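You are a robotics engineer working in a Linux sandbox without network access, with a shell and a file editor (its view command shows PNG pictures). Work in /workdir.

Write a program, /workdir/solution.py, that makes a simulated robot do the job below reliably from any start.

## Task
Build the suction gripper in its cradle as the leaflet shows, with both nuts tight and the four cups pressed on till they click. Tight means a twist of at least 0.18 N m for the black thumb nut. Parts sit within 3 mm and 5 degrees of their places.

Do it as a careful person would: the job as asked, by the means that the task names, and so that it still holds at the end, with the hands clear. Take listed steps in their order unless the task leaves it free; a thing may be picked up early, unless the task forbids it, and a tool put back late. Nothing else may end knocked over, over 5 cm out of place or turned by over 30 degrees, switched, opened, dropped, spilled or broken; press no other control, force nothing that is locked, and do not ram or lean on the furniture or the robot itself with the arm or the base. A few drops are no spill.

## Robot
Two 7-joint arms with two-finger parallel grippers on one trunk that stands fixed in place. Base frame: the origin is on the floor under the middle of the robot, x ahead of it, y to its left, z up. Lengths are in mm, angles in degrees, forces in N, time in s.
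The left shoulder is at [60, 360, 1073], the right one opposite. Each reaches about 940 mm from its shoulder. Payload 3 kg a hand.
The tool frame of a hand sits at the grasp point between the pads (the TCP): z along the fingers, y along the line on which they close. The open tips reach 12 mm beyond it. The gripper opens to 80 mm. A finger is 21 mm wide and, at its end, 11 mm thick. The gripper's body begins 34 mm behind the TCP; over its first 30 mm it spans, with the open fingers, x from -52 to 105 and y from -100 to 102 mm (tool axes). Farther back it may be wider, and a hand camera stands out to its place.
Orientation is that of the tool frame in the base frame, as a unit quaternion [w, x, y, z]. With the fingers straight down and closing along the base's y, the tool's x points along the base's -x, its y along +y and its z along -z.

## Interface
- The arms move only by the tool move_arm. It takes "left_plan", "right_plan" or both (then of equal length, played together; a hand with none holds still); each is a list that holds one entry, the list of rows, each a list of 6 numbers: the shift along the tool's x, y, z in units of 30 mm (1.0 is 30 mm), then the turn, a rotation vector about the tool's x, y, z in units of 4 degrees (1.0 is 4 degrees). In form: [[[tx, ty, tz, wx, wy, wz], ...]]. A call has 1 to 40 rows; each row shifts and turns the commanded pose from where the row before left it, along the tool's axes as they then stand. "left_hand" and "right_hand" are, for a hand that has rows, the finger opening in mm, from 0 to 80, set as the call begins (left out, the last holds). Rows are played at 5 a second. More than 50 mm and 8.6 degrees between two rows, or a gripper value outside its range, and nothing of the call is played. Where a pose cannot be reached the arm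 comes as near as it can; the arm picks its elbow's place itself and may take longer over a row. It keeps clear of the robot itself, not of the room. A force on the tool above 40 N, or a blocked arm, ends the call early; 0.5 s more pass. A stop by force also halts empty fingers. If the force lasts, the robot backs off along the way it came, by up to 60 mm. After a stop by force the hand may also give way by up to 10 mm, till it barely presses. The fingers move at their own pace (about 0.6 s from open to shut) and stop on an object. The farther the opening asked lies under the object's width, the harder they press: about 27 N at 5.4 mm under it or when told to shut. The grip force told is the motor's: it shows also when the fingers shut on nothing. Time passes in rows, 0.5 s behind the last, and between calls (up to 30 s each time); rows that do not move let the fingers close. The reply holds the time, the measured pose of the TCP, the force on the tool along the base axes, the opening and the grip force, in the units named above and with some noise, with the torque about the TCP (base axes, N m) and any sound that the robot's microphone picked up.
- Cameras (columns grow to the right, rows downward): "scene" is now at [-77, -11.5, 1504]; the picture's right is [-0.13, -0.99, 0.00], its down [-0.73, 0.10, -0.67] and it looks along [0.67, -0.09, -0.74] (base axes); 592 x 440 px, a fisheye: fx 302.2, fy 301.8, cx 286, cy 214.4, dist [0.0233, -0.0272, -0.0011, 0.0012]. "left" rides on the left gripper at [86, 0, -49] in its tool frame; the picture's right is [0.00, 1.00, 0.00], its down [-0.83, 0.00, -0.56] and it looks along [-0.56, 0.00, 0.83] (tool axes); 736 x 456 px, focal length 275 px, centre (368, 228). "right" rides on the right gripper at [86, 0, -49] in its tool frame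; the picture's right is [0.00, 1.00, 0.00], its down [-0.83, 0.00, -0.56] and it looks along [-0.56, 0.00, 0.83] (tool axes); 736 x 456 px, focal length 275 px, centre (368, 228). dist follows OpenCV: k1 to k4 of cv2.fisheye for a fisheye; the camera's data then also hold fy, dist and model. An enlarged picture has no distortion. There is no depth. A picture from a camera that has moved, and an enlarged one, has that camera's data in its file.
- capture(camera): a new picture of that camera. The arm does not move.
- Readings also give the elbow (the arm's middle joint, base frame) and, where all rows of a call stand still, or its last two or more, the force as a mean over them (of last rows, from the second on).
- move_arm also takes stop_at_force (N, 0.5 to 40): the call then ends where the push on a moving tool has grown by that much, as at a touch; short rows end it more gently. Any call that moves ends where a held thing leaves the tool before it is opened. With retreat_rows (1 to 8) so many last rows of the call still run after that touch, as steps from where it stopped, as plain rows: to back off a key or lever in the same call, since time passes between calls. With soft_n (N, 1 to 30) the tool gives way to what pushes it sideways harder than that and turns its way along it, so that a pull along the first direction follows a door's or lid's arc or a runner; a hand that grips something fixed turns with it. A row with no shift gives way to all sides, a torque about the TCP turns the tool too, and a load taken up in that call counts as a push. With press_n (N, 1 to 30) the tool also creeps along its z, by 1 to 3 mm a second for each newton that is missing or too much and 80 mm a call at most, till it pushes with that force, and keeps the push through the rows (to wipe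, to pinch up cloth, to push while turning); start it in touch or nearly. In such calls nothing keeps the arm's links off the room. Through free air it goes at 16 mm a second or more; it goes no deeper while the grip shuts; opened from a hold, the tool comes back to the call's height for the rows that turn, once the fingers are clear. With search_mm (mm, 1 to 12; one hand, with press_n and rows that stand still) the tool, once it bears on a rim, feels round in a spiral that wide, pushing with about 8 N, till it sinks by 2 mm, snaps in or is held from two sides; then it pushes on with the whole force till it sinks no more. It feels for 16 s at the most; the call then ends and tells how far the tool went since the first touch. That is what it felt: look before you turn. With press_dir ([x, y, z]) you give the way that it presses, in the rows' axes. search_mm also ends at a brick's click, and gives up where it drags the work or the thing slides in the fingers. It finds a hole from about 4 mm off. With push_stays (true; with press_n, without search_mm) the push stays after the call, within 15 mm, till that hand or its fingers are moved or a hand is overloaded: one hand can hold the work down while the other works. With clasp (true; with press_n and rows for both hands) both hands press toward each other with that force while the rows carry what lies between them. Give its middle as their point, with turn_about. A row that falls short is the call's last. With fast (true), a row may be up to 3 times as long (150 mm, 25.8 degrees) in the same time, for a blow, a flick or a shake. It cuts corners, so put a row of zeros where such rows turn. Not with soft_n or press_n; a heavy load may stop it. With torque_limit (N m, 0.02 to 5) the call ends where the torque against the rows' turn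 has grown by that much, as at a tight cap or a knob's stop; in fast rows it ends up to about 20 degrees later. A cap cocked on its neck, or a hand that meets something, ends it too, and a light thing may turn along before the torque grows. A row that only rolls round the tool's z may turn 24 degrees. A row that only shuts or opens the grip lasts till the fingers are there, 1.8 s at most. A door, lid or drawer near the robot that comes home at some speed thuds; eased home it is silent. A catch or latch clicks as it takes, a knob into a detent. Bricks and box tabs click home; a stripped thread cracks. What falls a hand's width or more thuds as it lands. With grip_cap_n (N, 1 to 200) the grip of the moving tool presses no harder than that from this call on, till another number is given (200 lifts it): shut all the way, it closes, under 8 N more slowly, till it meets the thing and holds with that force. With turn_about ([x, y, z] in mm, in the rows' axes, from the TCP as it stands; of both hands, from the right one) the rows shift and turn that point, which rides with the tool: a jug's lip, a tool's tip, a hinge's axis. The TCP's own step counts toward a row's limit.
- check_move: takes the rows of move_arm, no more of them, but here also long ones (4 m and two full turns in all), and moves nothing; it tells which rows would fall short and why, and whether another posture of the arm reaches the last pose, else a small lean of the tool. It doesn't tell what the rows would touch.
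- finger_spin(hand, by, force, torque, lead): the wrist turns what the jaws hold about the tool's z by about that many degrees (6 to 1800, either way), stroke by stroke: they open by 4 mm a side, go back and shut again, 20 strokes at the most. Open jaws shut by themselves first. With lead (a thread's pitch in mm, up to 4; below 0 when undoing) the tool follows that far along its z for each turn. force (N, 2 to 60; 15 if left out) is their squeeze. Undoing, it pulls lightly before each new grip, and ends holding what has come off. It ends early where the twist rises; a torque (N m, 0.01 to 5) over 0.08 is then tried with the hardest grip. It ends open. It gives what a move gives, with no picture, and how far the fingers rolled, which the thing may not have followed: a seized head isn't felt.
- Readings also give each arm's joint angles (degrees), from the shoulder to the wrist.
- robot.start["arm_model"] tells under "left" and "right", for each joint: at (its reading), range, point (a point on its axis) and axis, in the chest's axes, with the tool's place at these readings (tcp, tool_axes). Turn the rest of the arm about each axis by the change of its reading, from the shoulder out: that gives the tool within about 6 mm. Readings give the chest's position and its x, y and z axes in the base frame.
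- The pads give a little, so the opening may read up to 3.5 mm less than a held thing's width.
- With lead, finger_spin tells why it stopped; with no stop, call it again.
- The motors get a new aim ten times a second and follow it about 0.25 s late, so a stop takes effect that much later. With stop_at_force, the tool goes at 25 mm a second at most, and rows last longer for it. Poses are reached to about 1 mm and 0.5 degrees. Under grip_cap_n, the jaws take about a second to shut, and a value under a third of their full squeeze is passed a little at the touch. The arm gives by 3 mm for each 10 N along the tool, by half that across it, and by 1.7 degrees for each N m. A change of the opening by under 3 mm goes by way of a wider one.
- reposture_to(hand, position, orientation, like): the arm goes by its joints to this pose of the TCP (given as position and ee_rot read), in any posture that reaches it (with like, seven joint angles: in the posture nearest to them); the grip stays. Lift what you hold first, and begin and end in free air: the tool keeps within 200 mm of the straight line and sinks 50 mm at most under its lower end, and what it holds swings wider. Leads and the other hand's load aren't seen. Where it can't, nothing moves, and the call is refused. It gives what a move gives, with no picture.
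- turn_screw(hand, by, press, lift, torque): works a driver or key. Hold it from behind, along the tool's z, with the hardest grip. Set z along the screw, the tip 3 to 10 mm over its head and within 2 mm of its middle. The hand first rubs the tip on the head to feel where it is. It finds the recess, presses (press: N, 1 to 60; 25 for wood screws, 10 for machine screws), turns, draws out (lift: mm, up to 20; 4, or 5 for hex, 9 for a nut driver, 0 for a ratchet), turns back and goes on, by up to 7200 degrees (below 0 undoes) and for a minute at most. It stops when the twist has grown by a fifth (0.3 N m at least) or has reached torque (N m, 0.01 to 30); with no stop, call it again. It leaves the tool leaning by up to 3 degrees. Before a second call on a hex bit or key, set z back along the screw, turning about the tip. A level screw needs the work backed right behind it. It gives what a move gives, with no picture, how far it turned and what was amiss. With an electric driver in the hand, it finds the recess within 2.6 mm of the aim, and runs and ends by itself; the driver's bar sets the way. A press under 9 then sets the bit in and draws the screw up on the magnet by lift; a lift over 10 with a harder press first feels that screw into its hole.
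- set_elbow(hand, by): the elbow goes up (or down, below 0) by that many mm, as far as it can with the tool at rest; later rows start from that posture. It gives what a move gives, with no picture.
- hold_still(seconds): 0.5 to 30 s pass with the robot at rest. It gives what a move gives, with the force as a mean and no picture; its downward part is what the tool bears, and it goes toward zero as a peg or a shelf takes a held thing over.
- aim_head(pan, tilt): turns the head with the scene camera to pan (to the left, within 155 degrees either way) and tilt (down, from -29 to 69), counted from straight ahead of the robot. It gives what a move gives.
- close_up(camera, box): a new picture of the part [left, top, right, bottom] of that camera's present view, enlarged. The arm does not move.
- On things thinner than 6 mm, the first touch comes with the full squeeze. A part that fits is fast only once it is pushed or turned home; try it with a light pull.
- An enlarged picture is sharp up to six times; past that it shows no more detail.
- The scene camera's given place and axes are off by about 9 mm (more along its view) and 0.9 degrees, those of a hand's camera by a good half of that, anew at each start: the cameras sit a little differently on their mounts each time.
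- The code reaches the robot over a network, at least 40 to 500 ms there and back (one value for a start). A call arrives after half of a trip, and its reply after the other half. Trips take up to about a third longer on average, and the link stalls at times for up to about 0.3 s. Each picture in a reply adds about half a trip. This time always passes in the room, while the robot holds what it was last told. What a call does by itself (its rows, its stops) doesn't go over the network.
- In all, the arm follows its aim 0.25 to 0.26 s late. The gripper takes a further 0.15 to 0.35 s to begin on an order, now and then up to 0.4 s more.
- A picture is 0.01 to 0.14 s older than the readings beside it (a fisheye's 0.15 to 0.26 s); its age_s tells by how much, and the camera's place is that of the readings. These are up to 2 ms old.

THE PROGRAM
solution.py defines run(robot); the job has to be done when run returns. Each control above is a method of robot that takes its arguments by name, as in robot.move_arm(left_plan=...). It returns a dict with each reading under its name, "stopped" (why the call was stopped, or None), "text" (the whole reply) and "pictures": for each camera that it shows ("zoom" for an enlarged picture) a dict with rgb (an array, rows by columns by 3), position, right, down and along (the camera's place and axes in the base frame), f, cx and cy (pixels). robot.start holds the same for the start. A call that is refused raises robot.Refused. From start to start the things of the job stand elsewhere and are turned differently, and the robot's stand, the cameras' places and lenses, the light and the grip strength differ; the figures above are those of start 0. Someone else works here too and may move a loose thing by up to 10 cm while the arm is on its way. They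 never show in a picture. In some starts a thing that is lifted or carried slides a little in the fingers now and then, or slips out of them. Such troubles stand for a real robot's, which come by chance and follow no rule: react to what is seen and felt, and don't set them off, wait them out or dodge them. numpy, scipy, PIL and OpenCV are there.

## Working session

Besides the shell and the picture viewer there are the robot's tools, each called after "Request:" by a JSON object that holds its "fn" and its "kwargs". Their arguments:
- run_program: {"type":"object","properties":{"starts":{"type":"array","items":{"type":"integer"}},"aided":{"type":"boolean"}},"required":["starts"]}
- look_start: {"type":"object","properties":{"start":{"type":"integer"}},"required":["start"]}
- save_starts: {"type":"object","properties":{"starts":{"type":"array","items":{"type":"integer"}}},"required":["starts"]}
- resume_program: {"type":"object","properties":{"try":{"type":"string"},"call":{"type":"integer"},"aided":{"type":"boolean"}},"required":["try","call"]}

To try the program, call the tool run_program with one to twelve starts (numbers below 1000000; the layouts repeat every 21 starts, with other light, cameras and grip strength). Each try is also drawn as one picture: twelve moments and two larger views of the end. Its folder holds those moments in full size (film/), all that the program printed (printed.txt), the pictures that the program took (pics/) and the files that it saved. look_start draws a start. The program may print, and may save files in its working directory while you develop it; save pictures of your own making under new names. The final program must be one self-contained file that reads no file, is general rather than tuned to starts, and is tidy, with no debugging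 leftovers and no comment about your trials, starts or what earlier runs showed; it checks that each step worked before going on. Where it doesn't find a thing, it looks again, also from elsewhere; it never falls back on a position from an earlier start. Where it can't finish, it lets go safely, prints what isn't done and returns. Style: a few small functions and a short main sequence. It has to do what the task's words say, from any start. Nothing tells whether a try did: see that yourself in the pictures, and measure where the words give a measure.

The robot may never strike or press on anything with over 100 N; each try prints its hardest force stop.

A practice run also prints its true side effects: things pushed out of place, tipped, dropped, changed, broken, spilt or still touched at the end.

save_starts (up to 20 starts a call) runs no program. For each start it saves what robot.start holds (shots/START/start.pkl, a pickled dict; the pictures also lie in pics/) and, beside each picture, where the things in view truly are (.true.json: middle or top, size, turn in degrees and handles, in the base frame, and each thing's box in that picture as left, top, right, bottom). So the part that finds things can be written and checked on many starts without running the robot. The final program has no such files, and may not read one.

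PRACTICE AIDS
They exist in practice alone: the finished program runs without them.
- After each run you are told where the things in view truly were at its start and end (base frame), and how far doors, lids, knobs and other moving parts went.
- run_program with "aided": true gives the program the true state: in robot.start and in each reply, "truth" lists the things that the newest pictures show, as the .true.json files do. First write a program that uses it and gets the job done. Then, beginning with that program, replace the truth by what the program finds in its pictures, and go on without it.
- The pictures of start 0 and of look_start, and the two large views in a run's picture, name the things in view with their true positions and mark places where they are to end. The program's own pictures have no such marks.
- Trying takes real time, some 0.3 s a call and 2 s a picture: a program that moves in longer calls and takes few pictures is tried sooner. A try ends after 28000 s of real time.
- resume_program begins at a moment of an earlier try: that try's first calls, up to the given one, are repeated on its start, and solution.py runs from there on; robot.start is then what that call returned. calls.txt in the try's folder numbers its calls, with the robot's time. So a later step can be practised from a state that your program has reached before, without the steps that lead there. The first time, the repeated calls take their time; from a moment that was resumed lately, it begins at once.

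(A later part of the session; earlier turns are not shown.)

```bash
cd /workdir && cat dev/src/25_see.py dev/src/28_bench.py
```

```text
def bench_colour(view):
    """The colour of the wood, as the median of the yellowish pixels."""
    r, g, b = view.image.transpose(2, 0, 1)
    return np.median(view.image[(g > 1.15 * b) & (r > 0.9 * g) & (r < 1.35 * g) & (g > 50)], axis=0)


def top_view(view, middle, half, cell, z):
    """The picture laid onto a level plane: the plane's points and their colours."""
    steps = np.arange(-half, half + cell / 2, cell)
    points = grid(middle[0] + steps, middle[1] + steps, [z])[:, :, 0]
    return points, view.sample(points)


def find_cradle(view, wood):
    """The cradle's rough pose, as a dark rectangle of its size amid wood; or None."""
    points, colours = top_view(view, (750, 0), 450, 4, TABLE + PLATE[2])
    dark = np.nan_to_num(ramp((colours / wood)[..., 0], 0.7, 0.45) - 0.5).astype(np.float32)
    spots = grid(*[np.arange(-170, 171, 4)] * 2, [0])[:, :, 0]
    best = (0.5, None)
    for yaw in range(-90, 90, 3):
        local = np.abs(spots @ turn("z", yaw))
        outside = (local - PLATE)[..., :2].max(-1)
        inner, outer = (outside < 0) & (local[..., 0] > 45), (outside > 0) & (outside < 25)
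        match = cv2.filter2D(dark, -1, inner / inner.sum() - outer / outer.sum(), borderType=cv2.BORDER_CONSTANT)
        if match.max() > best[0]:
            best = (match.max(), pose(*points.reshape(-1, 3)[match.argmax()][:2], TABLE, yaw))
    return best[1]


def screw_match(view, near, within):
    """Points around a place, and how much each looks like the dark socket of a screw."""
    points, colours = top_view(view, near, within + 3.2, 0.2, near[2])
    radius = np.linalg.norm(grid(*[np.arange(-16, 17) * 0.2] * 2), axis=-1)
    grey = np.nan_to_num(colours.mean(-1))
    match = cv2.matchTemplate(grey, ramp(radius, 1.4, 2).astype(np.float32), cv2.TM_CCOEFF_NORMED,
                              mask=(radius < 3.3).astype(np.float32))
    contrast = cv2.blur(grey, (25, 25)) - cv2.blur(grey, (9, 9))
    return points[16:-16, 16:-16], np.where(np.abs(match) <= 1, match, 0) * (contrast[16:-16, 16:-16] > 8)


def find_screws(view, cradle, within):
    """The number and pixel of each of the cradle's screws that the view shows."""
    maps = [screw_match(view, screw, within) for screw in cradle.apply(SCREWS)]
    votes = sum(maximum_filter(ramp(match, 0.6, 0.9), 41) for _, match in maps)
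    i, j = np.unravel_index(cv2.blur(votes, (21, 21)).argmax(), votes.shape)
    window = np.s_[max(i - 30, 0):i + 31, max(j - 30, 0):j + 31]
    for number, (points, match) in enumerate(maps):
        if match[window].max() > 0.8:
            weight = np.maximum(match[window] - match[window].max() + 0.05, 0)
            yield number, view.pixels(np.tensordot(weight, points[window], 2) / weight.sum())


def calibrate(views, rough):
    """The error of the camera's mount and the cradle's pose, from the screws in several views; None if too few show."""
    def unpack(x):
        for view in views:
            view.remount(x[:6])
        return rough @ pose(*x[6:])

    def errors(x):
        screws = unpack(x).apply(SCREWS)
        return np.concatenate([view.pixels(screws[i]) - pixel for view, i, pixel in seen] + [x / 30])

    x = np.zeros(10)
    for within in (45, 4):
        cradle = unpack(x)
        seen = [(view, *screw) for view in views for screw in find_screws(view, cradle, within)]
        for scale in (10, 2, 0.5):
            x = least_squares(errors, x, loss="cauchy", f_scale=scale).x
    if (np.abs(errors(x)[:-10]).reshape(-1, 2).max(1) < 1.2).sum() < 3 * len(views):
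        return np.zeros(6), None
    return x[:6], unpack(x)


def edge_offsets(view, points, across, reach):
    """How far the nearest clear edge lies from each point, and how clear it is (0 to 1)."""
    pixel = np.linalg.norm(points[0] - view.camera.p) / view.f
    step = max(reach / 12, pixel / 2)
    width = int(np.ceil(max(0.2, pixel) / step))
    count = int(np.ceil(reach / step)) + 1
    offsets = np.arange(-count - width, count + width + 1) * step
    along = np.cross(across, unit(points - view.camera.p))
    lines = points[:, None] + across[:, None] * offsets[:, None]
    shade = np.log(np.mean([view.sample(lines + along[:, None] * s) for s in (-0.35, 0, 0.35)], 0) + 20)
    contrast = np.nan_to_num(np.linalg.norm(shade[:, 2 * width:] - shade[:, :-2 * width], axis=-1))
    before, peak, after = contrast[:, :-2], contrast[:, 1:-1], contrast[:, 2:]
    offsets = offsets[width + 1:-width - 1] + step * np.clip((after - before) / (4 * peak - 2 * (before + after) + 1e-6), -0.5, 0.5)
    clear = np.tanh(peak / 0.2) * (peak >= before) * (peak > after)
    pick = np.arange(len(points)), (clear * np.exp(-(offsets / reach) ** 2)).argmax(1)
    return offsets[pick], clear[pick]


def fit(kind, where, views, play, reaches=(3, 2, 1.2, 0.8, 0.6, 0.6)):
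    """Move the part's outline onto the edges in the views; returns how well it fits, and the pose.

    play is how far the part may be from where it is thought: a 6 x 6 matrix whose
    columns are its shifts (mm) and turns about its middle (degrees), in base axes.
    """
    stiffness, moved = np.linalg.inv(play), np.zeros(6)
    for reach in reaches:
        middle, lines = where.apply(kind.middle), []
        for view in views:
            points, across, length = kind.outline(where, view)
            lines.append(np.c_[across, np.radians(np.cross(points - middle, across)), length,
                               np.c_[edge_offsets(view, points, across, reach)]])
        lines = np.vstack(lines)
        slope, (length, offset, clear), step = lines[:, :6], lines[:, 6:].T, np.zeros(6)
        for _ in range(4):
            weight = clear * np.sqrt(length / 2) / (1 + ((offset - slope @ step) / (0.3 * reach)) ** 2) / reach
            step = np.linalg.lstsq(np.vstack([slope * weight[:, None], stiffness]),
                                   np.r_[offset * weight, -stiffness @ moved], rcond=None)[0]
        moved += step
        R = rotation(step[3:]) @ where.R
        where = Pose(middle + step[:3] - R @ kind.middle, R)
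    return np.average(clear * np.exp(-((offset - slope @ step) / 0.5) ** 2), weights=length), where


def best_fit(kind, guesses, views, play):
    """The best fit from any of the guesses, where those that lie far from the first count a little less."""
    def merit(found):
        return found[0] - 0.015 * np.linalg.norm(np.linalg.solve(play, guesses[0].way_to(found[1])))

    rough = sorted((fit(kind, guess, views, play, (1.2,)) for guess in guesses), key=merit)
    return max((fit(kind, where, views, play, (1.2, 0.8, 0.6, 0.6)) for _, where in rough[-4:]), key=merit)


def search(kind, guesses, view, within):
    """Slide each guess across the picture; the three whose outlines meet the most edges."""
    middle = guesses[0].apply(kind.middle)
    ray = unit(middle - view.camera.p)
    axes = (rotation(swing(view.camera.R[:, 2], ray)) @ view.camera.R)[:, :2]
    cell, half = 0.5, int(2 * (kind.radius + within + 12))
    patch = view.sample(middle + grid(*[np.arange(-half, half + 1) * cell] * 2) @ axes.T)
    shade = cv2.GaussianBlur(np.log(patch + 20), (7, 7), 1.2)
    slopes = np.nan_to_num(np.stack(np.gradient(shade, axis=(0, 1)), -1))
    slope = np.take_along_axis(slopes, (slopes ** 2).sum(-1).argmax(-1)[..., None, None], 2)[:, :, 0]
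    slope = slope[..., 0] + 1j * slope[..., 1]
    field = np.exp(2j * np.angle(slope)) * np.tanh(np.abs(slope) / 0.04)
    shifts = grid(*[np.arange(-2 * within, 2 * within + 1, 2)] * 2).reshape(-1, 2).astype(int)
    ranked = []
    for guess in guesses:
        points, across, length = kind.outline(guess, view)
        rays = points - view.camera.p
        spots = (rays * ((middle - view.camera.p) @ ray / (rays @ ray))[:, None]) @ axes / cell + half
        spots = np.clip(np.rint(spots).astype(int) + shifts[:, None], 0, 2 * half)
        match = (field[spots[..., 0], spots[..., 1]] * np.exp(-2j * np.angle(across @ axes @ [1, 1j]))).real @ length / length.sum()
        shift = axes @ shifts[match.argmax()] * cell
        ranked.append((match.max(), Pose(guess.p + shift - ray * shift[2] / ray[2], guess.R)))
    return [guess for _, guess in sorted(ranked, key=lambda r: -r[0])[:3]]


def stands_out(kind, where, view, wood):
    """The share of the silhouette along which the inside has more of the part's colour than the outside."""
    points, across, length = kind.outline(where, view, pieces=1)
    sides = points + across * np.array([1.3, -1.3])[:, None, None]
    rays = unit(view.camera.p - points) @ where.R
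    inside = np.array([kind.crosses(where.inverse().apply(side), rays, np.arange(-30, 30.0)) for side in sides])
    like = kind.likeness(view.sample(sides), wood)
    sign = inside[0] * 1 - inside[1]
    better = ramp(np.nan_to_num((like[0] - like[1]) * sign), 0, 0.2) * (np.where(inside[0], *like) > -0.5)
    return np.average(better, weights=length * np.abs(sign) + 1e-6)


def candidates(kind, view, wood, middle, half):
    """Places where the picture has a patch of the kind's colour, each with the headings worth trying."""
    points, colours = top_view(view, middle, half + kind.radius + 20, 2, TABLE + min(kind.middle[2] + 2, 16))
    like = np.nan_to_num(ramp(kind.likeness(colours, wood), 0, 1)).astype(np.float32)
    if kind is BAR:
        count, labels = cv2.connectedComponents(cv2.dilate((like > 0.5).astype(np.uint8), np.ones((5, 5))))
        for label in range(1, count):
            blob = points[(labels == label) & (like > 0.5)]
            if len(blob) > 300:
                (x, y), (a, b), angle = cv2.minAreaRect(blob[:, :2].astype(np.float32))
                yield (x, y), [angle + 90 * (a < b) + flip for flip in (0, 180)]
        return
    size = kind.width / 7
    blobs = cv2.GaussianBlur(like, None, size) - cv2.GaussianBlur(like, None, 2 * size)
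    peaks = (blobs == maximum_filter(blobs, int(3 * size))) & (blobs > 0.06)
    peaks &= (np.abs(points - middle)[..., :2] <= half + 10).all(-1)
    for point in points[peaks][np.argsort(-blobs[peaks])[:10]]:
        yield point[:2], range(0, 360, 20)


RESTING = np.diag([10, 10, 4, 3, 3, 10.0])


def identify(kind, view, wood, x, y, headings):
    """The part of that kind, upright or not, that best explains the picture at a place."""
    parts = []
    for rests in (kind.rests[:1], kind.rests[1:]):
        guesses = [kind.resting(turn("z", heading) @ turn("x", rest), x, y, TABLE + 4)
                   for rest in rests for heading in (headings if rest % 180 else headings[:1])]
        for guess in search(kind, guesses, view, 10):
            score, where = fit(kind, guess, [view], RESTING)
            parts.append(Part(kind, where, score * stands_out(kind, where, view, wood) * (0.87 if rests[0] else 1)))
        if parts[0].score > 0.6:
            break
    return max(parts, key=lambda part: part.score)


def find_parts(kind, view, wood, middle, half):
    """The loose parts of that kind that the view shows around a point."""
    parts = [identify(kind, view, wood, x, y, headings) for (x, y), headings in candidates(kind, view, wood, middle, half)]
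    return [part for part in parts if part.score > 0.25]


def distinct(parts):
    """The best of those findings that claim the same place; a bar or a cup is not mistaken for another kind."""
    kept = []
    for part in sorted(parts, key=lambda part: -part.score - (part.kind in (BAR, CUP))):
        if not any(part.covers(other) or other.covers(part) for other in kept):
            kept.append(part)
    return kept


# ---------------------------------------------------------------- the bench

class Bench:
    """What is known of the bench: the cradle, the bare wood, the parts, and where a hand has met something."""
    CELL = 2
    SPOTS = grid(np.arange(300, 1200, CELL), np.arange(-800, 800, CELL), [TABLE])[:, :, 0]

    def __init__(self):
        self.cradle, self.loose, self.mounted, self.bumps = None, [], [], []
        self.bare = np.zeros(self.SPOTS.shape[:2], bool)

    def cells(self, points):
        index = np.rint((points - self.SPOTS[0, 0])[..., :2] / self.CELL).astype(int)
        return tuple(np.moveaxis(np.clip(index, 0, np.subtract(self.bare.shape, 1)), -1, 0))

    def note_wood(self, view, wood):
        r, g, b = np.moveaxis(cv2.blur(view.sample(self.SPOTS), (2, 2)) / wood + 0.01, -1, 0)
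        self.bare |= (np.abs(np.log(b / r)) < 0.15) & (np.abs(np.log(r / g)) < 0.07) & (r > 0.5)

    def forget(self, part):
        self.loose = [other for other in self.loose if other is not part]

    def hulls(self, parts):
        return ([self.cradle.apply(hull) for hull in FIXTURES]
                + [part.pose.apply(hull) for part in parts for hull in part.kind.hulls])

    def hide(self, view):
        """Leave what has been built out of a picture."""
        for hull in self.hulls(self.mounted):
            view.blank(hull)

    def within(self, point):
        """Whether a point is in the part of the bench where things are laid out."""
        x, y, _ = self.cradle.inverse().apply(point)
        return -240 < x < 255 and abs(y) < 640

    def ground(self, but=None, ahead=()):
        """The height of all that stands on the bench; behind the parts, what isn't wood counts as a steep slope.

        ahead: the kinds that count as mounted already, with some margin.
        """
        heights = np.zeros(self.bare.shape, np.float32)
        if self.cradle is not None:
            behind = self.cradle.inverse().apply(self.SPOTS)[..., 0] > 245
            heights += np.minimum(2 * self.CELL * distance_transform_edt(behind & ~self.bare), 280)
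            plate = self.cradle.apply(grid((-1, 1), (-1, 1), [1]).reshape(-1, 3) * PLATE)
            coming = [Part(kind, self.cradle @ pose(*seat) @ pose(x, y, 2))
                      for kind in ahead for seat in kind.seats for x, y in product((-3, 3), repeat=2)]
            hulls = self.hulls(part for part in self.loose + self.mounted + coming if part is not but)
            for hull in sorted([plate, *hulls], key=lambda hull: hull[:, 2].max()):
                corners = cv2.convexHull(np.column_stack(self.cells(hull)[::-1]).astype(np.int32))
                cv2.fillConvexPoly(heights, corners, float(hull[:, 2].max() - TABLE))
        return Ground(self, heights + TABLE)


class Ground:
    """Heights on the bench, with all things widened by a small and by a generous margin."""

    def __init__(self, bench, heights):
        self.bench = bench
        self.maps = [cv2.dilate(heights, cv2.getStructuringElement(cv2.MORPH_ELLIPSE, (n, n))) for n in (3, 11)]
        self.room = bench.CELL * distance_transform_edt(bench.bare & (heights <= TABLE))

    def clearance(self, points):
        """How far each set of points stays above everything, for both margins."""
        cells = self.bench.cells(points)
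        return [(points[..., 2] - heights[cells]).min(-1) for heights in self.maps]
```

```bash
cd /workdir && cat dev/src/30_hand.py dev/src/40_plan.py
```

```text
# ---------------------------------------------------------------- the arms

PAD = np.array([10.5, 0, 12])       # half of a pad, in the tool's axes
FINGER = np.vstack([slab((-10.5, 10.5), (0, 11), (-12, 12)), slab((-10.5, 10.5), (5, 25), (-34, -27))])
PALM = np.vstack([slab(x, (-y, y), (z, z)) for x, y, z in (       # the underside of the body and the camera
    ((-25, 25), 103, -34), ((-34, -30), 103, -38), ((-44, -39), 85, -46), ((-53, -39), 17, -41),
    ((29, 33), 103, -45), ((39, 44), 85, -53), ((70, 100), 17, -48), ((108, 116), 17, -66))])
GAP = 18                            # how much wider than a part the fingers open
STILL = [0.0] * 6


def fingers(opening):
    return [(FINGER + (0, opening / 2, 0)) * (1, side, 1) for side in (-1, 1)]


class Hand:
    """One arm with its gripper and camera."""
    STRETCH = 715.0                 # shoulder to wrist, nearly straight

    def __init__(self, robot, bench, name):
        self.robot, self.bench, self.name = robot, bench, name
        self.side = 1 if name == "left" else -1
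        self.shoulder = np.array(robot.start["chest position"]) + robot.start["arm_model"][name]["point"][0]
        self.reply = robot.start
        self.aim = self.pose
        self.camera = self.pose.inverse() @ camera_pose(robot.start["pictures"][name])
        self.mount, self.cradle, self.wood = np.zeros(6), None, None
        self.load, self.parked, self.clicked, self.lost = None, False, False, False

    def reading(self, what):
        return self.reply[f"{self.name}_{what}"]

    @property
    def pose(self):
        w, x, y, z = self.reading("ee_rot")
        return Pose(np.array(self.reading("position")), Rotation.from_quat([x, y, z, w]).as_matrix())

    def roll(self, p, R):
        """The tool's turn about the vertical, from the middle of the wrist's range."""
        yaw = np.degrees(np.arctan2(-R[..., 1, 0] - R[..., 0, 1], R[..., 1, 1] - R[..., 0, 0]))
        return (yaw - bearing(p - self.shoulder) + 45 * self.side + 180) % 360 - 180

    def slack(self, p, R):
        """How far the arm is from being stretched out at these tool poses."""
        z = R[..., 2]
        arm = p - 207 * z - self.shoulder
        along = (arm * z).sum(-1)
        across = np.linalg.norm(arm - along[..., None] * z, axis=-1)
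        return self.STRETCH - np.hypot(along, across - 88)

    def effort(self, tools, opening, ground, touch=0):
        """How awkward each of a row of tool poses is; inf where the arm can't take it or the hand has no room.

        touch is how far the fingertips may be kept from their goal by something under them.
        """
        z, out = tools.R[..., 2], unit((tools.p - self.shoulder) * (1, 1, 0))
        outward, sideways = (np.degrees(np.arcsin(np.clip((z * way).sum(-1), -1, 1))) for way in (out, np.cross(UP, out)))
        slack, roll, lean = self.slack(*tools), np.abs(self.roll(*tools)), tilt(-z)
        able = (slack > 0) & (lean < 46) & (roll + np.abs(sideways) < 155) & (outward < np.maximum(5, 55 - 0.18 * slack))
        effort = np.where(able, lean + roll / 20 + 10 * ramp(slack, 25, 0) + 40 * ramp(slack, 6, 0), np.inf)
        near, wide = ground.clearance(tools.pick(able).spread(np.vstack([np.vstack(fingers(opening)) - touch * UP, PALM])))
        effort[able] += np.where(near > 1, 12 * (wide < 1), np.inf)
        for bump in self.bench.bumps:
            effort += 60 * ramp(np.linalg.norm(bump.way_to(tools) * (3, 3, 3, 2, 2, 1), axis=-1), 70, 20)
        return effort

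    def between(self, start, goal, step):
        """The poses on the way to a goal, which keep the wrist within its range."""
        ends = [np.r_[q.p, swing(-UP, q.R[:, 2]), self.roll(*q) + bearing(q.p - self.shoulder) - 45 * self.side]
                for q in (start, goal)]
        change = ends[1] - ends[0]
        way = np.linspace(*ends, int(max(np.linalg.norm(change[:3]) / step, np.linalg.norm(change[3:]) / 7)) + 2)
        return Pose(way[:, :3], rotation(way[:, 3:6]) @ turn("z", way[:, 6]) @ DOWN)

    def call(self, control, goal=None, **arguments):
        """Use a control of the robot; returns why it was stopped, or None.

        The joints stick a little, so only half of a small miss is taken as the error of the commanded pose.
        """
        self.reply, self.parked = control(**arguments), False
        self.aim = self.pose
        if goal and not self.reply["stopped"] and np.linalg.norm(goal.way_to(self.pose)) < 6:
            self.aim = goal.moved(goal.way_to(self.pose) / 2)
        self.clicked |= "snap" in self.reply["text"]
        if self.load and abs(self.reading("opening") - self.load.width) > 5:
            kind, self.load, self.lost = self.load.kind, None, True
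            raise Failed(f"the {kind.name} has left the fingers")
        return self.reply["stopped"]

    def play(self, rows, opening=None, **options):
        if opening is not None:
            options[f"{self.name}_hand"] = float(opening)
        for first in range(0, len(rows), 40):
            if self.call(self.robot.move_arm, **{f"{self.name}_plan": [rows[first:first + 40]]}, **options):
                break
        return self.reply["stopped"]

    def rows(self, path, step):
        rows = []
        for start, goal in zip([self.aim, *path], path):
            way = self.between(start, goal, step)
            for i in range(len(way.p) - 1):
                row = way.pick(i).inverse() @ way.pick(i + 1)
                rows.append([*(row.p / 30).tolist(), *(Rotation.from_matrix(row.R).as_rotvec(degrees=True) / 4).tolist()])
            rows.append(STILL)
        return rows + [STILL]

    def move(self, *path, step=35, **options):
        stopped = self.play(self.rows(path, step), goal=path[-1], **options)
        if stopped:
            raise Failed(f"the {self.name} arm was {stopped}")

    def feel(self, goal, step, force):
        """Move until the goal or a touch; returns whether something was touched."""
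        return bool(self.play(self.rows([goal], step), goal=goal, stop_at_force=force))

    def travel(self, goal, **options):
        """Go up, across and down to the goal, high enough for the hand and its load to clear everything."""
        ends = [q.raised(TABLE - q.p[2]) for q in (self.pose, goal)]
        load = [self.load.held.apply(self.load.kind.points)] if self.load else []
        points = self.between(*ends, 8).spread(np.vstack([*fingers(self.reading("opening")), *fingers(80), PALM, *load]))
        height = 15 + max(-self.bench.ground().clearance(points)[1].min(), TABLE + 45 - points[..., 2].min())
        rise, fall = (end.raised(height) for end in ends)
        self.move(*[rise] * int(rise.p[2] > self.pose.p[2]), *[fall] * int(fall.p[2] > goal.p[2]), goal, **options)

    def park(self):
        if not self.parked:
            self.travel(Pose(np.array([400, 420 * self.side, TABLE + 300]), DOWN))
        self.parked = True

    def picture(self, target, span):
        """An enlarged picture that shows at least span mm around the target."""
        x, y, depth = (self.pose @ self.camera).inverse().apply(target)
        half = np.clip(275 * span / depth / 2, 38, 228) * np.array([736 / 456, 1])
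        middle = np.clip(np.array([x, y]) * 275 / depth + (368, 228), half, (736, 456) - half)
        box = [int(round(v)) for v in (*(middle - half), *(middle + half))]
        picture = self.robot.close_up(camera=self.name, box=box)["pictures"]["zoom"]
        axes = camera_pose(picture).R
        view = View(picture, Pose(self.pose.p + axes @ self.camera.R.T @ self.camera.p, axes), self.mount)
        for finger in () if self.load else fingers(self.reading("opening") - 3) + fingers(self.reading("opening") + 3):
            view.blank(self.pose.apply(finger * (1.15, 1, 1) + UP))
        return view

    def viewpoint(self, target, distance, around, lean):
        """A tool pose that aims the camera at the target, leaning out as far as the reach demands."""
        out = bearing(target - self.shoulder)
        for extra in range(0, 41, 4):
            R = turn("z", out) @ turn("y", -extra) @ turn("z", -around * self.side) @ turn("y", lean) @ DOWN
            eye, along = R @ self.camera.p, R @ self.camera.R[:, 2]
            p = target - eye - along * max(distance, (target[2] - eye[2] - TABLE - 135) / along[2])
            if self.slack(p, R) > 15:
                break
        return Pose(p, R)

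    def look(self, target, span, distance, around=0, lean=0):
        self.travel(self.viewpoint(target, distance, around, lean), opening=80)
        return self.picture(target, span)


# ---------------------------------------------------------------- planning

# A way to take a part: the tool's pose, the part's pose in the tool, and whether it can go onto its pin so.
Hold = namedtuple("Hold", "effort kind tool held width direct")
# What to do with a part: it goes to a seat, or else to a bare spot.
Plan = namedtuple("Plan", "effort hand part hold seat spot")


def easiest(options):
    return min((option for option in options if option and option.effort < np.inf),
               key=lambda option: option.effort, default=None)


def holds(hand, part, ground, touch=0):
    """The easiest way to take the part, for each grip and each lean of the fingers against its axis.

    Leaning fingers may also stop short and take it with their tips, which reaches farther.
    """
    kind, floor = part.kind, max(part.points[:, 2].min(), TABLE)
    for grip, lean, short in product(kind.grips, range(-120, 121, 10), (0, 8)):
        if short and (part.tilt > 15 or abs(lean) < 30):
            continue
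        R = turn("y", lean) @ DOWN
        grasp = grip.pose @ Pose(np.array([short * np.sign(lean), 0, np.abs(R[2]) @ PAD - PAD[2]]), R)
        tools = part.pose @ kind.spins @ grasp
        rise = np.maximum(floor + 2.9 - tools.spread(np.vstack(fingers(grip.width + GAP)))[..., 2].min(1), 0)
        inside = -rise[:, None] * tools.R[:, 2] * (1, 0, 1)
        tools = tools.raised(rise)
        effort = hand.effort(tools, grip.width + GAP, ground, touch)
        effort[(np.abs(inside) > 0.85 * PAD + 1e-6).any(1)] = np.inf
        best = effort.argmin()
        if effort[best] < np.inf:
            yield Hold(effort[best] + 3 * short, kind, tools.pick(best), Pose(inside[best], np.eye(3)) @ grasp.inverse(),
                       grip.width, abs(lean) <= grip.lean and part.tilt < 15)


def onto_seat(hand, hold, seat, ground):
    """The effort of bringing a held part to its seat, and the part's pose there."""
    targets = seat @ hold.kind.spins
    effort = hand.effort(targets @ hold.held.inverse(), hold.width + GAP, ground, touch=6)
    return effort.min(), Pose(seat.p, targets.R[effort.argmin()])


def onto_spot(hand, hold, spot, ground):
    """The effort of setting a held part down on a spot, and its pose there.

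    It is left upright, or leaning so little that it rights itself, or else on its side.
    """
    heading, lean = grid(np.arange(0, 360, 15), np.arange(-40, 41, 10)).reshape(-1, 2).T
    R = turn("z", heading) @ turn("y", lean) @ DOWN @ hold.held.R
    left = tilt(R[..., 2])
    wanted = (left < 23) | (np.abs(left - 90) < 23)
    if not wanted.any():
        return np.inf, None
    targets = hold.kind.resting(R[wanted], *spot, TABLE)
    room = ground.room[ground.bench.cells(targets.spread(hold.kind.points[::5]))].min(1)
    effort = hand.effort(targets @ hold.held.inverse(), hold.width + GAP, ground)
    effort += 3 * np.minimum(left[wanted], 90) + np.where(room > 15, 0, np.inf)
    return effort.min(), targets.pick(effort.argmin())


def direct_plan(hand, part, seats, ground):
    """The easiest way for this hand to take the part straight to one of the seats, or None."""
    def plan(hold, seat):
        where = hand.cradle @ pose(*seat)
        effort = hold.effort + onto_seat(hand, hold, where, ground)[0] + np.linalg.norm(where.p - part.middle) / 25
        return Plan(effort, hand, part, hold, seat, None)

    return easiest(plan(hold, seat) for hold in holds(hand, part, ground) if hold.direct for seat in seats)


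def shut_in(hands, part, but):
    """Whether no hand could take the part once the build has come to its kind."""
    bench = hands[0].bench
    if np.linalg.norm(part.middle - bench.cradle.p) > 220:
        return False
    ground = bench.ground(but, ahead=KINDS[:KINDS.index(part.kind) + 1])
    return not any(hold for hand in hands for hold in holds(hand, part, ground))


def bare_spots(near, ground):
    """Spots of bare wood, the near and roomy ones first."""
    spots, room = Bench.SPOTS[::10, ::10].reshape(-1, 3), ground.room[::10, ::10].ravel()
    spots, room = spots[room > 34], room[room > 34]
    return spots[np.argsort(np.linalg.norm(spots - near, axis=1) - 6 * np.minimum(room, 60)), :2]


def relay_plan(hand, hands, part, seats, ground):
    """The easiest way for this hand to stand the part where some hand can take it on, or None."""
    kind, ways = part.kind, list(holds(hand, part, ground))
    for spot in bare_spots(part.middle, ground) if ways else ():
        there = Part(kind, pose(*spot, TABLE, bearing(part.pose.R[:, 0])))
        takers = [other for other in hands if other.slack(there.middle, DOWN) > 10]
        if hand.slack(there.middle, DOWN) > -40 and any(direct_plan(other, there, seats, ground) for other in takers):
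            plan = easiest(Plan(hold.effort + onto_spot(hand, hold, spot, ground)[0], hand, part, hold, None, spot)
                           for hold in ways)
            if plan and not shut_in(takers, there, part):
                return plan
    return None


def best_plan(takers, hands, parts, seats):
    """The easiest way for one of the takers to bring one of the parts to a seat, or else nearer to one; or None."""
    tries = [(hand, part, hand.bench.ground(but=part)) for part in parts for hand in takers]
    return (easiest(direct_plan(hand, part, seats, ground) for hand, part, ground in tries)
            or easiest(relay_plan(hand, hands, part, seats, ground) for hand, part, ground in tries))
```

```bash
cd /workdir && cat dev/src/50_look.py dev/src/60_steps.py
```

```text
# ---------------------------------------------------------------- looking

def get_bearings(hand):
    """Find the cradle and calibrate the hand's camera on it."""
    for x, y, offset in ((720, 60, 0), (760, -60, 25), (650, 200, -25)):
        view = hand.look(np.array([x, y * hand.side, TABLE]), 600, 380)
        hand.wood = bench_colour(view)
        rough = find_cradle(view, hand.wood)
        if rough:
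            views = [hand.look(rough.p + 35 * UP, 230, distance, around + offset, lean)
                     for distance, around, lean in ((250, -60, 0), (280, 20, -15), (250, 110, 10), (260, 180, 25))]
            hand.mount, hand.cradle = calibrate(views, rough)
        if hand.cradle:
            hand.bench.cradle = hand.cradle
            return
    raise Failed("the cradle was not found")


def scan(hand, target, around=0):
    """Look at a stretch of the bench and note the bare wood and the loose parts there."""
    bench = hand.bench
    view = hand.look(target * (1, 1, 0) + TABLE * UP, 290, 280, around)
    bench.note_wood(view, hand.wood)
    bench.hide(view)
    kinds = [kind for kind in KINDS if sum(part.kind is kind for part in bench.mounted) < len(kind.seats)]
    found = [part for kind in kinds for part in find_parts(kind, view, hand.wood, target, 110)]
    bench.loose = distinct(bench.loose + [part for part in found if bench.within(part.middle)])


def survey(hand, around=0):
    """Scan the hand's half of the bench."""
    for row, x in enumerate((-120, 20, 160)):
        for y in (90, 280, 470)[::(-1) ** row]:
            scan(hand, hand.cradle.apply((x, y * hand.side, 0)), around)


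def close_view(hand, kind, middle, around):
    return hand.look(middle, 2 * kind.radius + 40, 200, around)


def in_depth(part, view):
    """The poses, nearer and farther, in which the part would look much the same in that view."""
    ray = part.middle - view.camera.p
    return [Pose(part.pose.p + ray * rise / ray[2], part.pose.R) for rise in (0, *np.arange(-10.5, 11, 1.4))]


def locate(hand, part):
    """Measure a loose part from two sides; it is struck from the list if it isn't there."""
    kind, views, found = part.kind, [], []
    hand.bench.forget(part)
    for around in (0, 150, 75):
        views.append(close_view(hand, kind, part.middle, around))
        found += [in_depth(seen, views[-1]) for seen in find_parts(kind, views[-1], hand.wood, part.middle, 10)]
        if len(views) > 1 and found:
            break
    score, where = max((best_fit(kind, guesses, views, RESTING) for guesses in found), key=lambda f: f[0], default=(0, None))
    log("locate", kind.name, score, len(found), where and where.apply(kind.middle), where and tilt(where.R[:, 2]), truth(part.middle))
    if score < 0.4:
        raise Failed(f"the {kind.name} is not where it was thought to be")
    if kind is SLEEVE and where.R[2, 2] < 0:
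        where = where @ Pose(2 * kind.middle, DOWN)
    if tilt(where.R[:, 2]) < 4:
        x, y, z = where.apply(kind.middle) - kind.middle
        floor = min((TABLE, TABLE + PLATE[2]), key=lambda floor: abs(floor - z))
        where = pose(x, y, floor if abs(floor - z) < 2.5 else z, bearing(where.R[:, 0]))
    hand.bench.loose.append(Part(kind, where, score))
    return hand.bench.loose[-1]


def check_unmoved(hand, part):
    """From above the part, make sure that it still stands where it was measured."""
    view = hand.picture(part.middle, 2 * part.kind.radius + 20)
    score, where = fit(part.kind, part.pose, [view], np.eye(6))
    log("unmoved", score, where.apply(part.kind.middle) - part.middle, truth(part.middle))
    if score < 0.35 or np.linalg.norm(where.apply(part.kind.middle) - part.middle) > 3:
        hand.bench.forget(part)
        raise Failed(f"the {part.kind.name} has been moved")


def measure_load(hand):
    """See how the part lies between the pads, where it may have slid or swung."""
    kind, tool = hand.load.kind, hand.pose
    view = hand.picture((tool @ hand.load.held).apply(kind.middle), 2 * kind.radius + 25)
    guesses = [(tool @ Pose(np.zeros(3), turn("y", swung)) @ hand.load.held).raised(-drop)
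               for drop in (0, *np.arange(-3, 12, 1.4)) for swung in (0, -4, 4, -8, 8, -13, 13)]
    score, where = best_fit(kind, guesses, [view], block_diag(tool.R * (0.7, 0.5, 1.5), tool.R * (1, 2, 0.5)))
    log("load", score, hand.load.held.way_to(tool.inverse() @ where), where.apply(kind.middle), truth(tool.p))
    if score < 0.3:
        raise Failed(f"the {kind.name} lies badly in the fingers")
    hand.load = hand.load._replace(held=tool.inverse() @ where)


def on_pin(hand, kind, seat):
    """The part that sits at or above a seat, or None."""
    views = [close_view(hand, kind, seat.apply(kind.middle), around) for around in (150, 0)]
    guesses = [seat @ pose(x, y, z) for z in np.arange(0, kind.pin.height, 1.5)
               for x, y in ((0, 0), (-1.5, 0), (1.5, 0), (0, -1.5), (0, 1.5))]
    score, where = best_fit(kind, guesses, views, np.diag([2, 2, 2, 1, 1, 2.0]))
    log("on_pin", kind.name, score, hand.cradle.inverse().apply(where.p), tilt(where.R[:, 2]), bearing(where.R[:, 0]), truth(where.apply(kind.middle)))
    return Part(kind, where, score) if score > 0.45 else None


def measure_seat(hand, kind, seat):
    """A seat's pose, from its pin: the beam has some play in the cradle, and so has a bar between its ribs."""
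    seat, tip = hand.cradle @ pose(*seat), kind.pin.height * UP
    views = [close_view(hand, kind.pin, seat.apply(kind.pin.middle), around) for around in (0, 130)]
    guesses = [seat @ pose(x, y, 0) for x, y in product((0, -1.5, 1.5, -3, 3), repeat=2)]
    score, where = best_fit(kind.pin, guesses, views, np.diag([2, 2, 0.5, 0.1, 0.1, 0.1]))
    log("seat", score, seat.inverse().apply(where.apply(tip)) - tip)
    return Pose(np.r_[where.apply(tip)[:2], seat.p[2]], seat.R) if score > 0.4 else seat


# ---------------------------------------------------------------- handling

def grasp(hand, part, hold):
    """Come down around the part and shut the fingers on it."""
    hand.travel(hold.tool.raised(50), opening=hold.width + GAP)
    check_unmoved(hand, part)
    hand.move(hold.tool.raised(38), step=8)
    if hand.feel(hold.tool, 5, 5) and hand.pose.p[2] > hold.tool.p[2] + 3:
        log("bump", hand.pose.p - hold.tool.p, hand.reading("contact_force"), hand.reading("moment"))
        hand.bench.bumps.append(hold.tool)
        raise Failed(f"the hand met something beside the {part.kind.name}")
    short = hold.tool.inverse().apply(hand.pose.p) * (1, 0, 1)
    log("grasp", hold.tool.inverse().apply(hand.pose.p), hand.reply["stopped"])
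    hand.load = hold._replace(held=Pose(hold.held.p - short, hold.held.R))
    hand.bench.forget(part)
    hand.play([STILL] * 2, opening=0, goal=hand.aim)
    log("shut", hand.reading("opening"), hand.reading("finger_force"), hand.reading("contact_force"))


def let_go(hand):
    """Open the fingers a little, if they press, and rise clear."""
    hand.load = None
    if hand.reading("finger_force") > 3:
        hand.play([STILL] * 2, opening=min(hand.reading("opening") + GAP, 80), goal=hand.aim)
    hand.move(hand.pose.raised(45), step=10)


def set_down(hand, spots):
    """Stand the held part on the first of these spots that will do."""
    kind, ground = hand.load.kind, hand.bench.ground()
    for spot in spots:
        effort, target = onto_spot(hand, hand.load, spot, ground)
        if effort < np.inf:
            hand.travel((target @ hand.load.held.inverse()).raised(20))
            hand.feel((target @ hand.load.held.inverse()).raised(-3), 2, 3)
            log("set down", spot, (hand.pose @ hand.load.held).p - target.p, tilt(target.R[:, 2]), hand.reply["stopped"] and "stopped")
            let_go(hand)
            upright = tilt(target.R[:, 2]) < 45
            hand.bench.loose.append(Part(kind, pose(*target.p[:2], TABLE, bearing(target.R[:, 0])) if upright else target))
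            return
    raise Failed(f"no place to put the {kind.name} down")


def press(hand, force, **options):
    """Push straight down, whichever way the tool leans."""
    hand.play([STILL] * 8, press_n=force, press_dir=(-hand.pose.R[2]).tolist(), **options)
    log("  press", force, options, hand.pose.p, hand.reading("contact_force"))


def lower(hand, tool):
    """Feel down toward the tool's pose, anew if the arm has strayed; returns the height that is left."""
    gap = hand.load.kind.pin.height + 1
    hand.move(tool.raised(gap + 7), step=3)
    for _ in range(3):
        hand.move(tool.raised(gap + 2), step=3)
        log("  hover", hand.pose.p - tool.raised(gap + 2).p)
        hand.feel(tool.raised(-2), 1.5, 4)
        *stray, gap = hand.pose.p - tool.p
        log("  felt", hand.pose.p - tool.p, hand.reading("contact_force"), hand.reply["stopped"] and "stopped")
        if gap < 2 or np.hypot(*stray) < 0.9:
            break
    return gap


def thread_on(hand, seat):
    """Put the held part over its pin, feeling for the hole where it bears on the tip."""
    kind, entry = hand.load.kind, hand.load.kind.pin.height
    for _ in range(3):
        effort, target = onto_seat(hand, hand.load, seat, hand.bench.ground())
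        if effort == np.inf:
            break
        hand.travel((target @ hand.load.held.inverse()).raised(entry + 14))
        measure_load(hand)
        tool = target @ hand.load.held.inverse()
        if kind is NUT and (tilt(-tool.R[:, 2]) > 3 or np.linalg.norm(hand.load.held.p[:2]) > 2):
            break
        gap = lower(hand, tool)
        if kind is not NUT and gap > 2:
            press(hand, 10, search_mm=3)
            gap = hand.pose.p[2] - tool.p[2]
            log("  searched", hand.pose.p - tool.p)
        if gap < entry + (2 if kind is NUT else -4):
            return
    raise Failed(f"the {kind.name} did not go onto its pin")


def tighten(hand):
    """Run the nut in the fingers down its stud; returns whether it came tight."""
    hand.load = None
    for torque in (0.28, 0.28, 0.24, 0.22):
        stopped = hand.call(hand.robot.finger_spin, hand=hand.name, by=1200, force=15, torque=torque, lead=1.0)
        log("spin", hand.reply["fingers rolled"], stopped, hand.pose.p)
        if stopped and "torque asked for" in stopped:
            return True
    return False


def fasten(hand):
    """Make the held part fast on its pin and let go; returns whether that was felt or heard."""
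    kind, fast = hand.load.kind, True
    if kind is NUT:
        fast = tighten(hand)
    elif kind is CUP:
        for force in (12, 25):
            if force == 12 or not hand.clicked:
                press(hand, force)
        fast = hand.clicked
    let_go(hand)
    return fast


def recover(hand, place):
    """After a mishap: put down what is still held, or else get clear and see what lies around."""
    places = [hand.pose.p, place] if hand.lost else [place]
    for _ in range(3):
        try:
            if hand.load:
                return set_down(hand, bare_spots(hand.pose.p, hand.bench.ground()))
            let_go(hand)
            for target, around in product(places, (0, 150)):
                scan(hand, target, around)
            return
        except Failed as trouble:
            print(f"Trying again: {trouble}.")
            places = [hand.pose.p]


# ---------------------------------------------------------------- the job

def use(hand, hands):
    """Get the other arm out of the way."""
    for other in hands:
        if other is not hand:
            other.park()
    hand.lost = hand.clicked = False
    return hand


def choose(hands, kind, seats):
    """The next thing to do for this kind of part; the bench is searched again if none is known."""
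    bench = hands[0].bench
    for around in (None, 50, 150):
        if around:
            bench.loose = []
            for hand in hands:
                survey(use(hand, hands), around)
        for least in (0.4, 0):
            plan = best_plan(hands, hands, [part for part in bench.loose if part.kind is kind and part.score > least], seats)
            if plan:
                return plan
    raise Failed(f"no {kind.name} was found within reach")


def move_aside(plan):
    grasp(plan.hand, plan.part, plan.hold)
    set_down(plan.hand, [plan.spot])


def clear_the_way(hands):
    """Move the parts that would be shut in by the build."""
    bench = hands[0].bench
    for _ in range(6):
        near = [part for part in bench.loose if part.kind is not BAR and part.score > 0.4 and shut_in(hands, part, part)]
        if not near:
            return
        hand = use(min(hands, key=lambda hand: np.linalg.norm(hand.shoulder - near[0].middle)), hands)
        try:
            part = locate(hand, near[0])
            plan = relay_plan(hand, hands, part, part.kind.seats, bench.ground(but=part))
            log("CLEAR", part.kind.name, hand.name, plan and (plan.spot, round(plan.effort), round(tilt(-plan.hold.tool.R[:, 2]))))
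            if plan:
                move_aside(plan)
            else:
                part.score = 0.4
        except Failed as trouble:
            print(f"Trying again: {trouble}.")
            recover(hand, near[0].middle)


def push_home(hand, part):
    """Take hold of a part that sits loose or high on its pin and make it fast."""
    hold = easiest(hold for hold in holds(hand, part, hand.bench.ground(), touch=6) if hold.direct)
    if not hold:
        raise Failed(f"the {part.kind.name} can't be taken on its pin")
    grasp(hand, part, hold)
    if part.kind is not NUT:
        press(hand, 15, search_mm=2)
    return fasten(hand)


def mount(plan):
    """Bring the planned part to its seat and make it fast; returns it as it is seen there, or None."""
    hand, kind, fast = plan.hand, plan.part.kind, False
    seat = measure_seat(hand, kind, plan.seat)
    grasp(hand, plan.part, plan.hold)
    try:
        thread_on(hand, seat)
        fast = fasten(hand)
    except Failed as trouble:
        print(f"Trying again: {trouble}.")
        recover(hand, plan.part.middle)
    for tries_left in (2, 1, 0):
        part = on_pin(hand, kind, seat)
        if not part or (fast or kind in (BAR, SLEEVE)) and part.pose.p[2] < seat.p[2] + 2:
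            return part
        fast = tries_left and push_home(hand, part)
    raise GaveUp(f"a {kind.name} is on its pin but not fast")


def mount_all(hands, kind):
    """One step of the leaflet: all the parts of a kind."""
    seats = list(kind.seats)
    for _ in range(5 * len(seats) + 6):
        rough = choose(hands, kind, seats)
        hand = use(rough.hand, hands)
        try:
            plan = best_plan([hand], hands, [locate(hand, rough.part)], seats)
            log("PLAN", kind.name, hand.name, plan and (plan.seat, plan.spot, round(plan.effort), round(tilt(-plan.hold.tool.R[:, 2])), round(hand.roll(*plan.hold.tool)), round(hand.slack(*plan.hold.tool))))
            if plan and not plan.seat:
                move_aside(plan)
            elif plan and (part := mount(plan)):
                hand.bench.mounted.append(part)
                seats.remove(plan.seat)
        except Failed as trouble:
            print(f"Trying again: {trouble}.")
            recover(hand, rough.part.middle)
        if not seats:
            return
    raise Failed(f"a {kind.name} could not be mounted")


def run(robot):
    bench = Bench()
    hands = [Hand(robot, bench, name) for name in ("left", "right")]
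    try:
        for hand in hands:
            get_bearings(use(hand, hands))
            survey(hand)
        log("SURVEY", [(part.kind.name[-3:], part.middle[:2].round().astype(int).tolist(), round(part.score, 2), round(part.tilt)) for part in bench.loose])
        clear_the_way(hands)
        for kind in KINDS:
            mount_all(hands, kind)
        print("The suction gripper is built.")
    except (Failed, GaveUp) as trouble:
        print(f"Not finished: {trouble}.")
    for hand in hands:
        hand.park()
```

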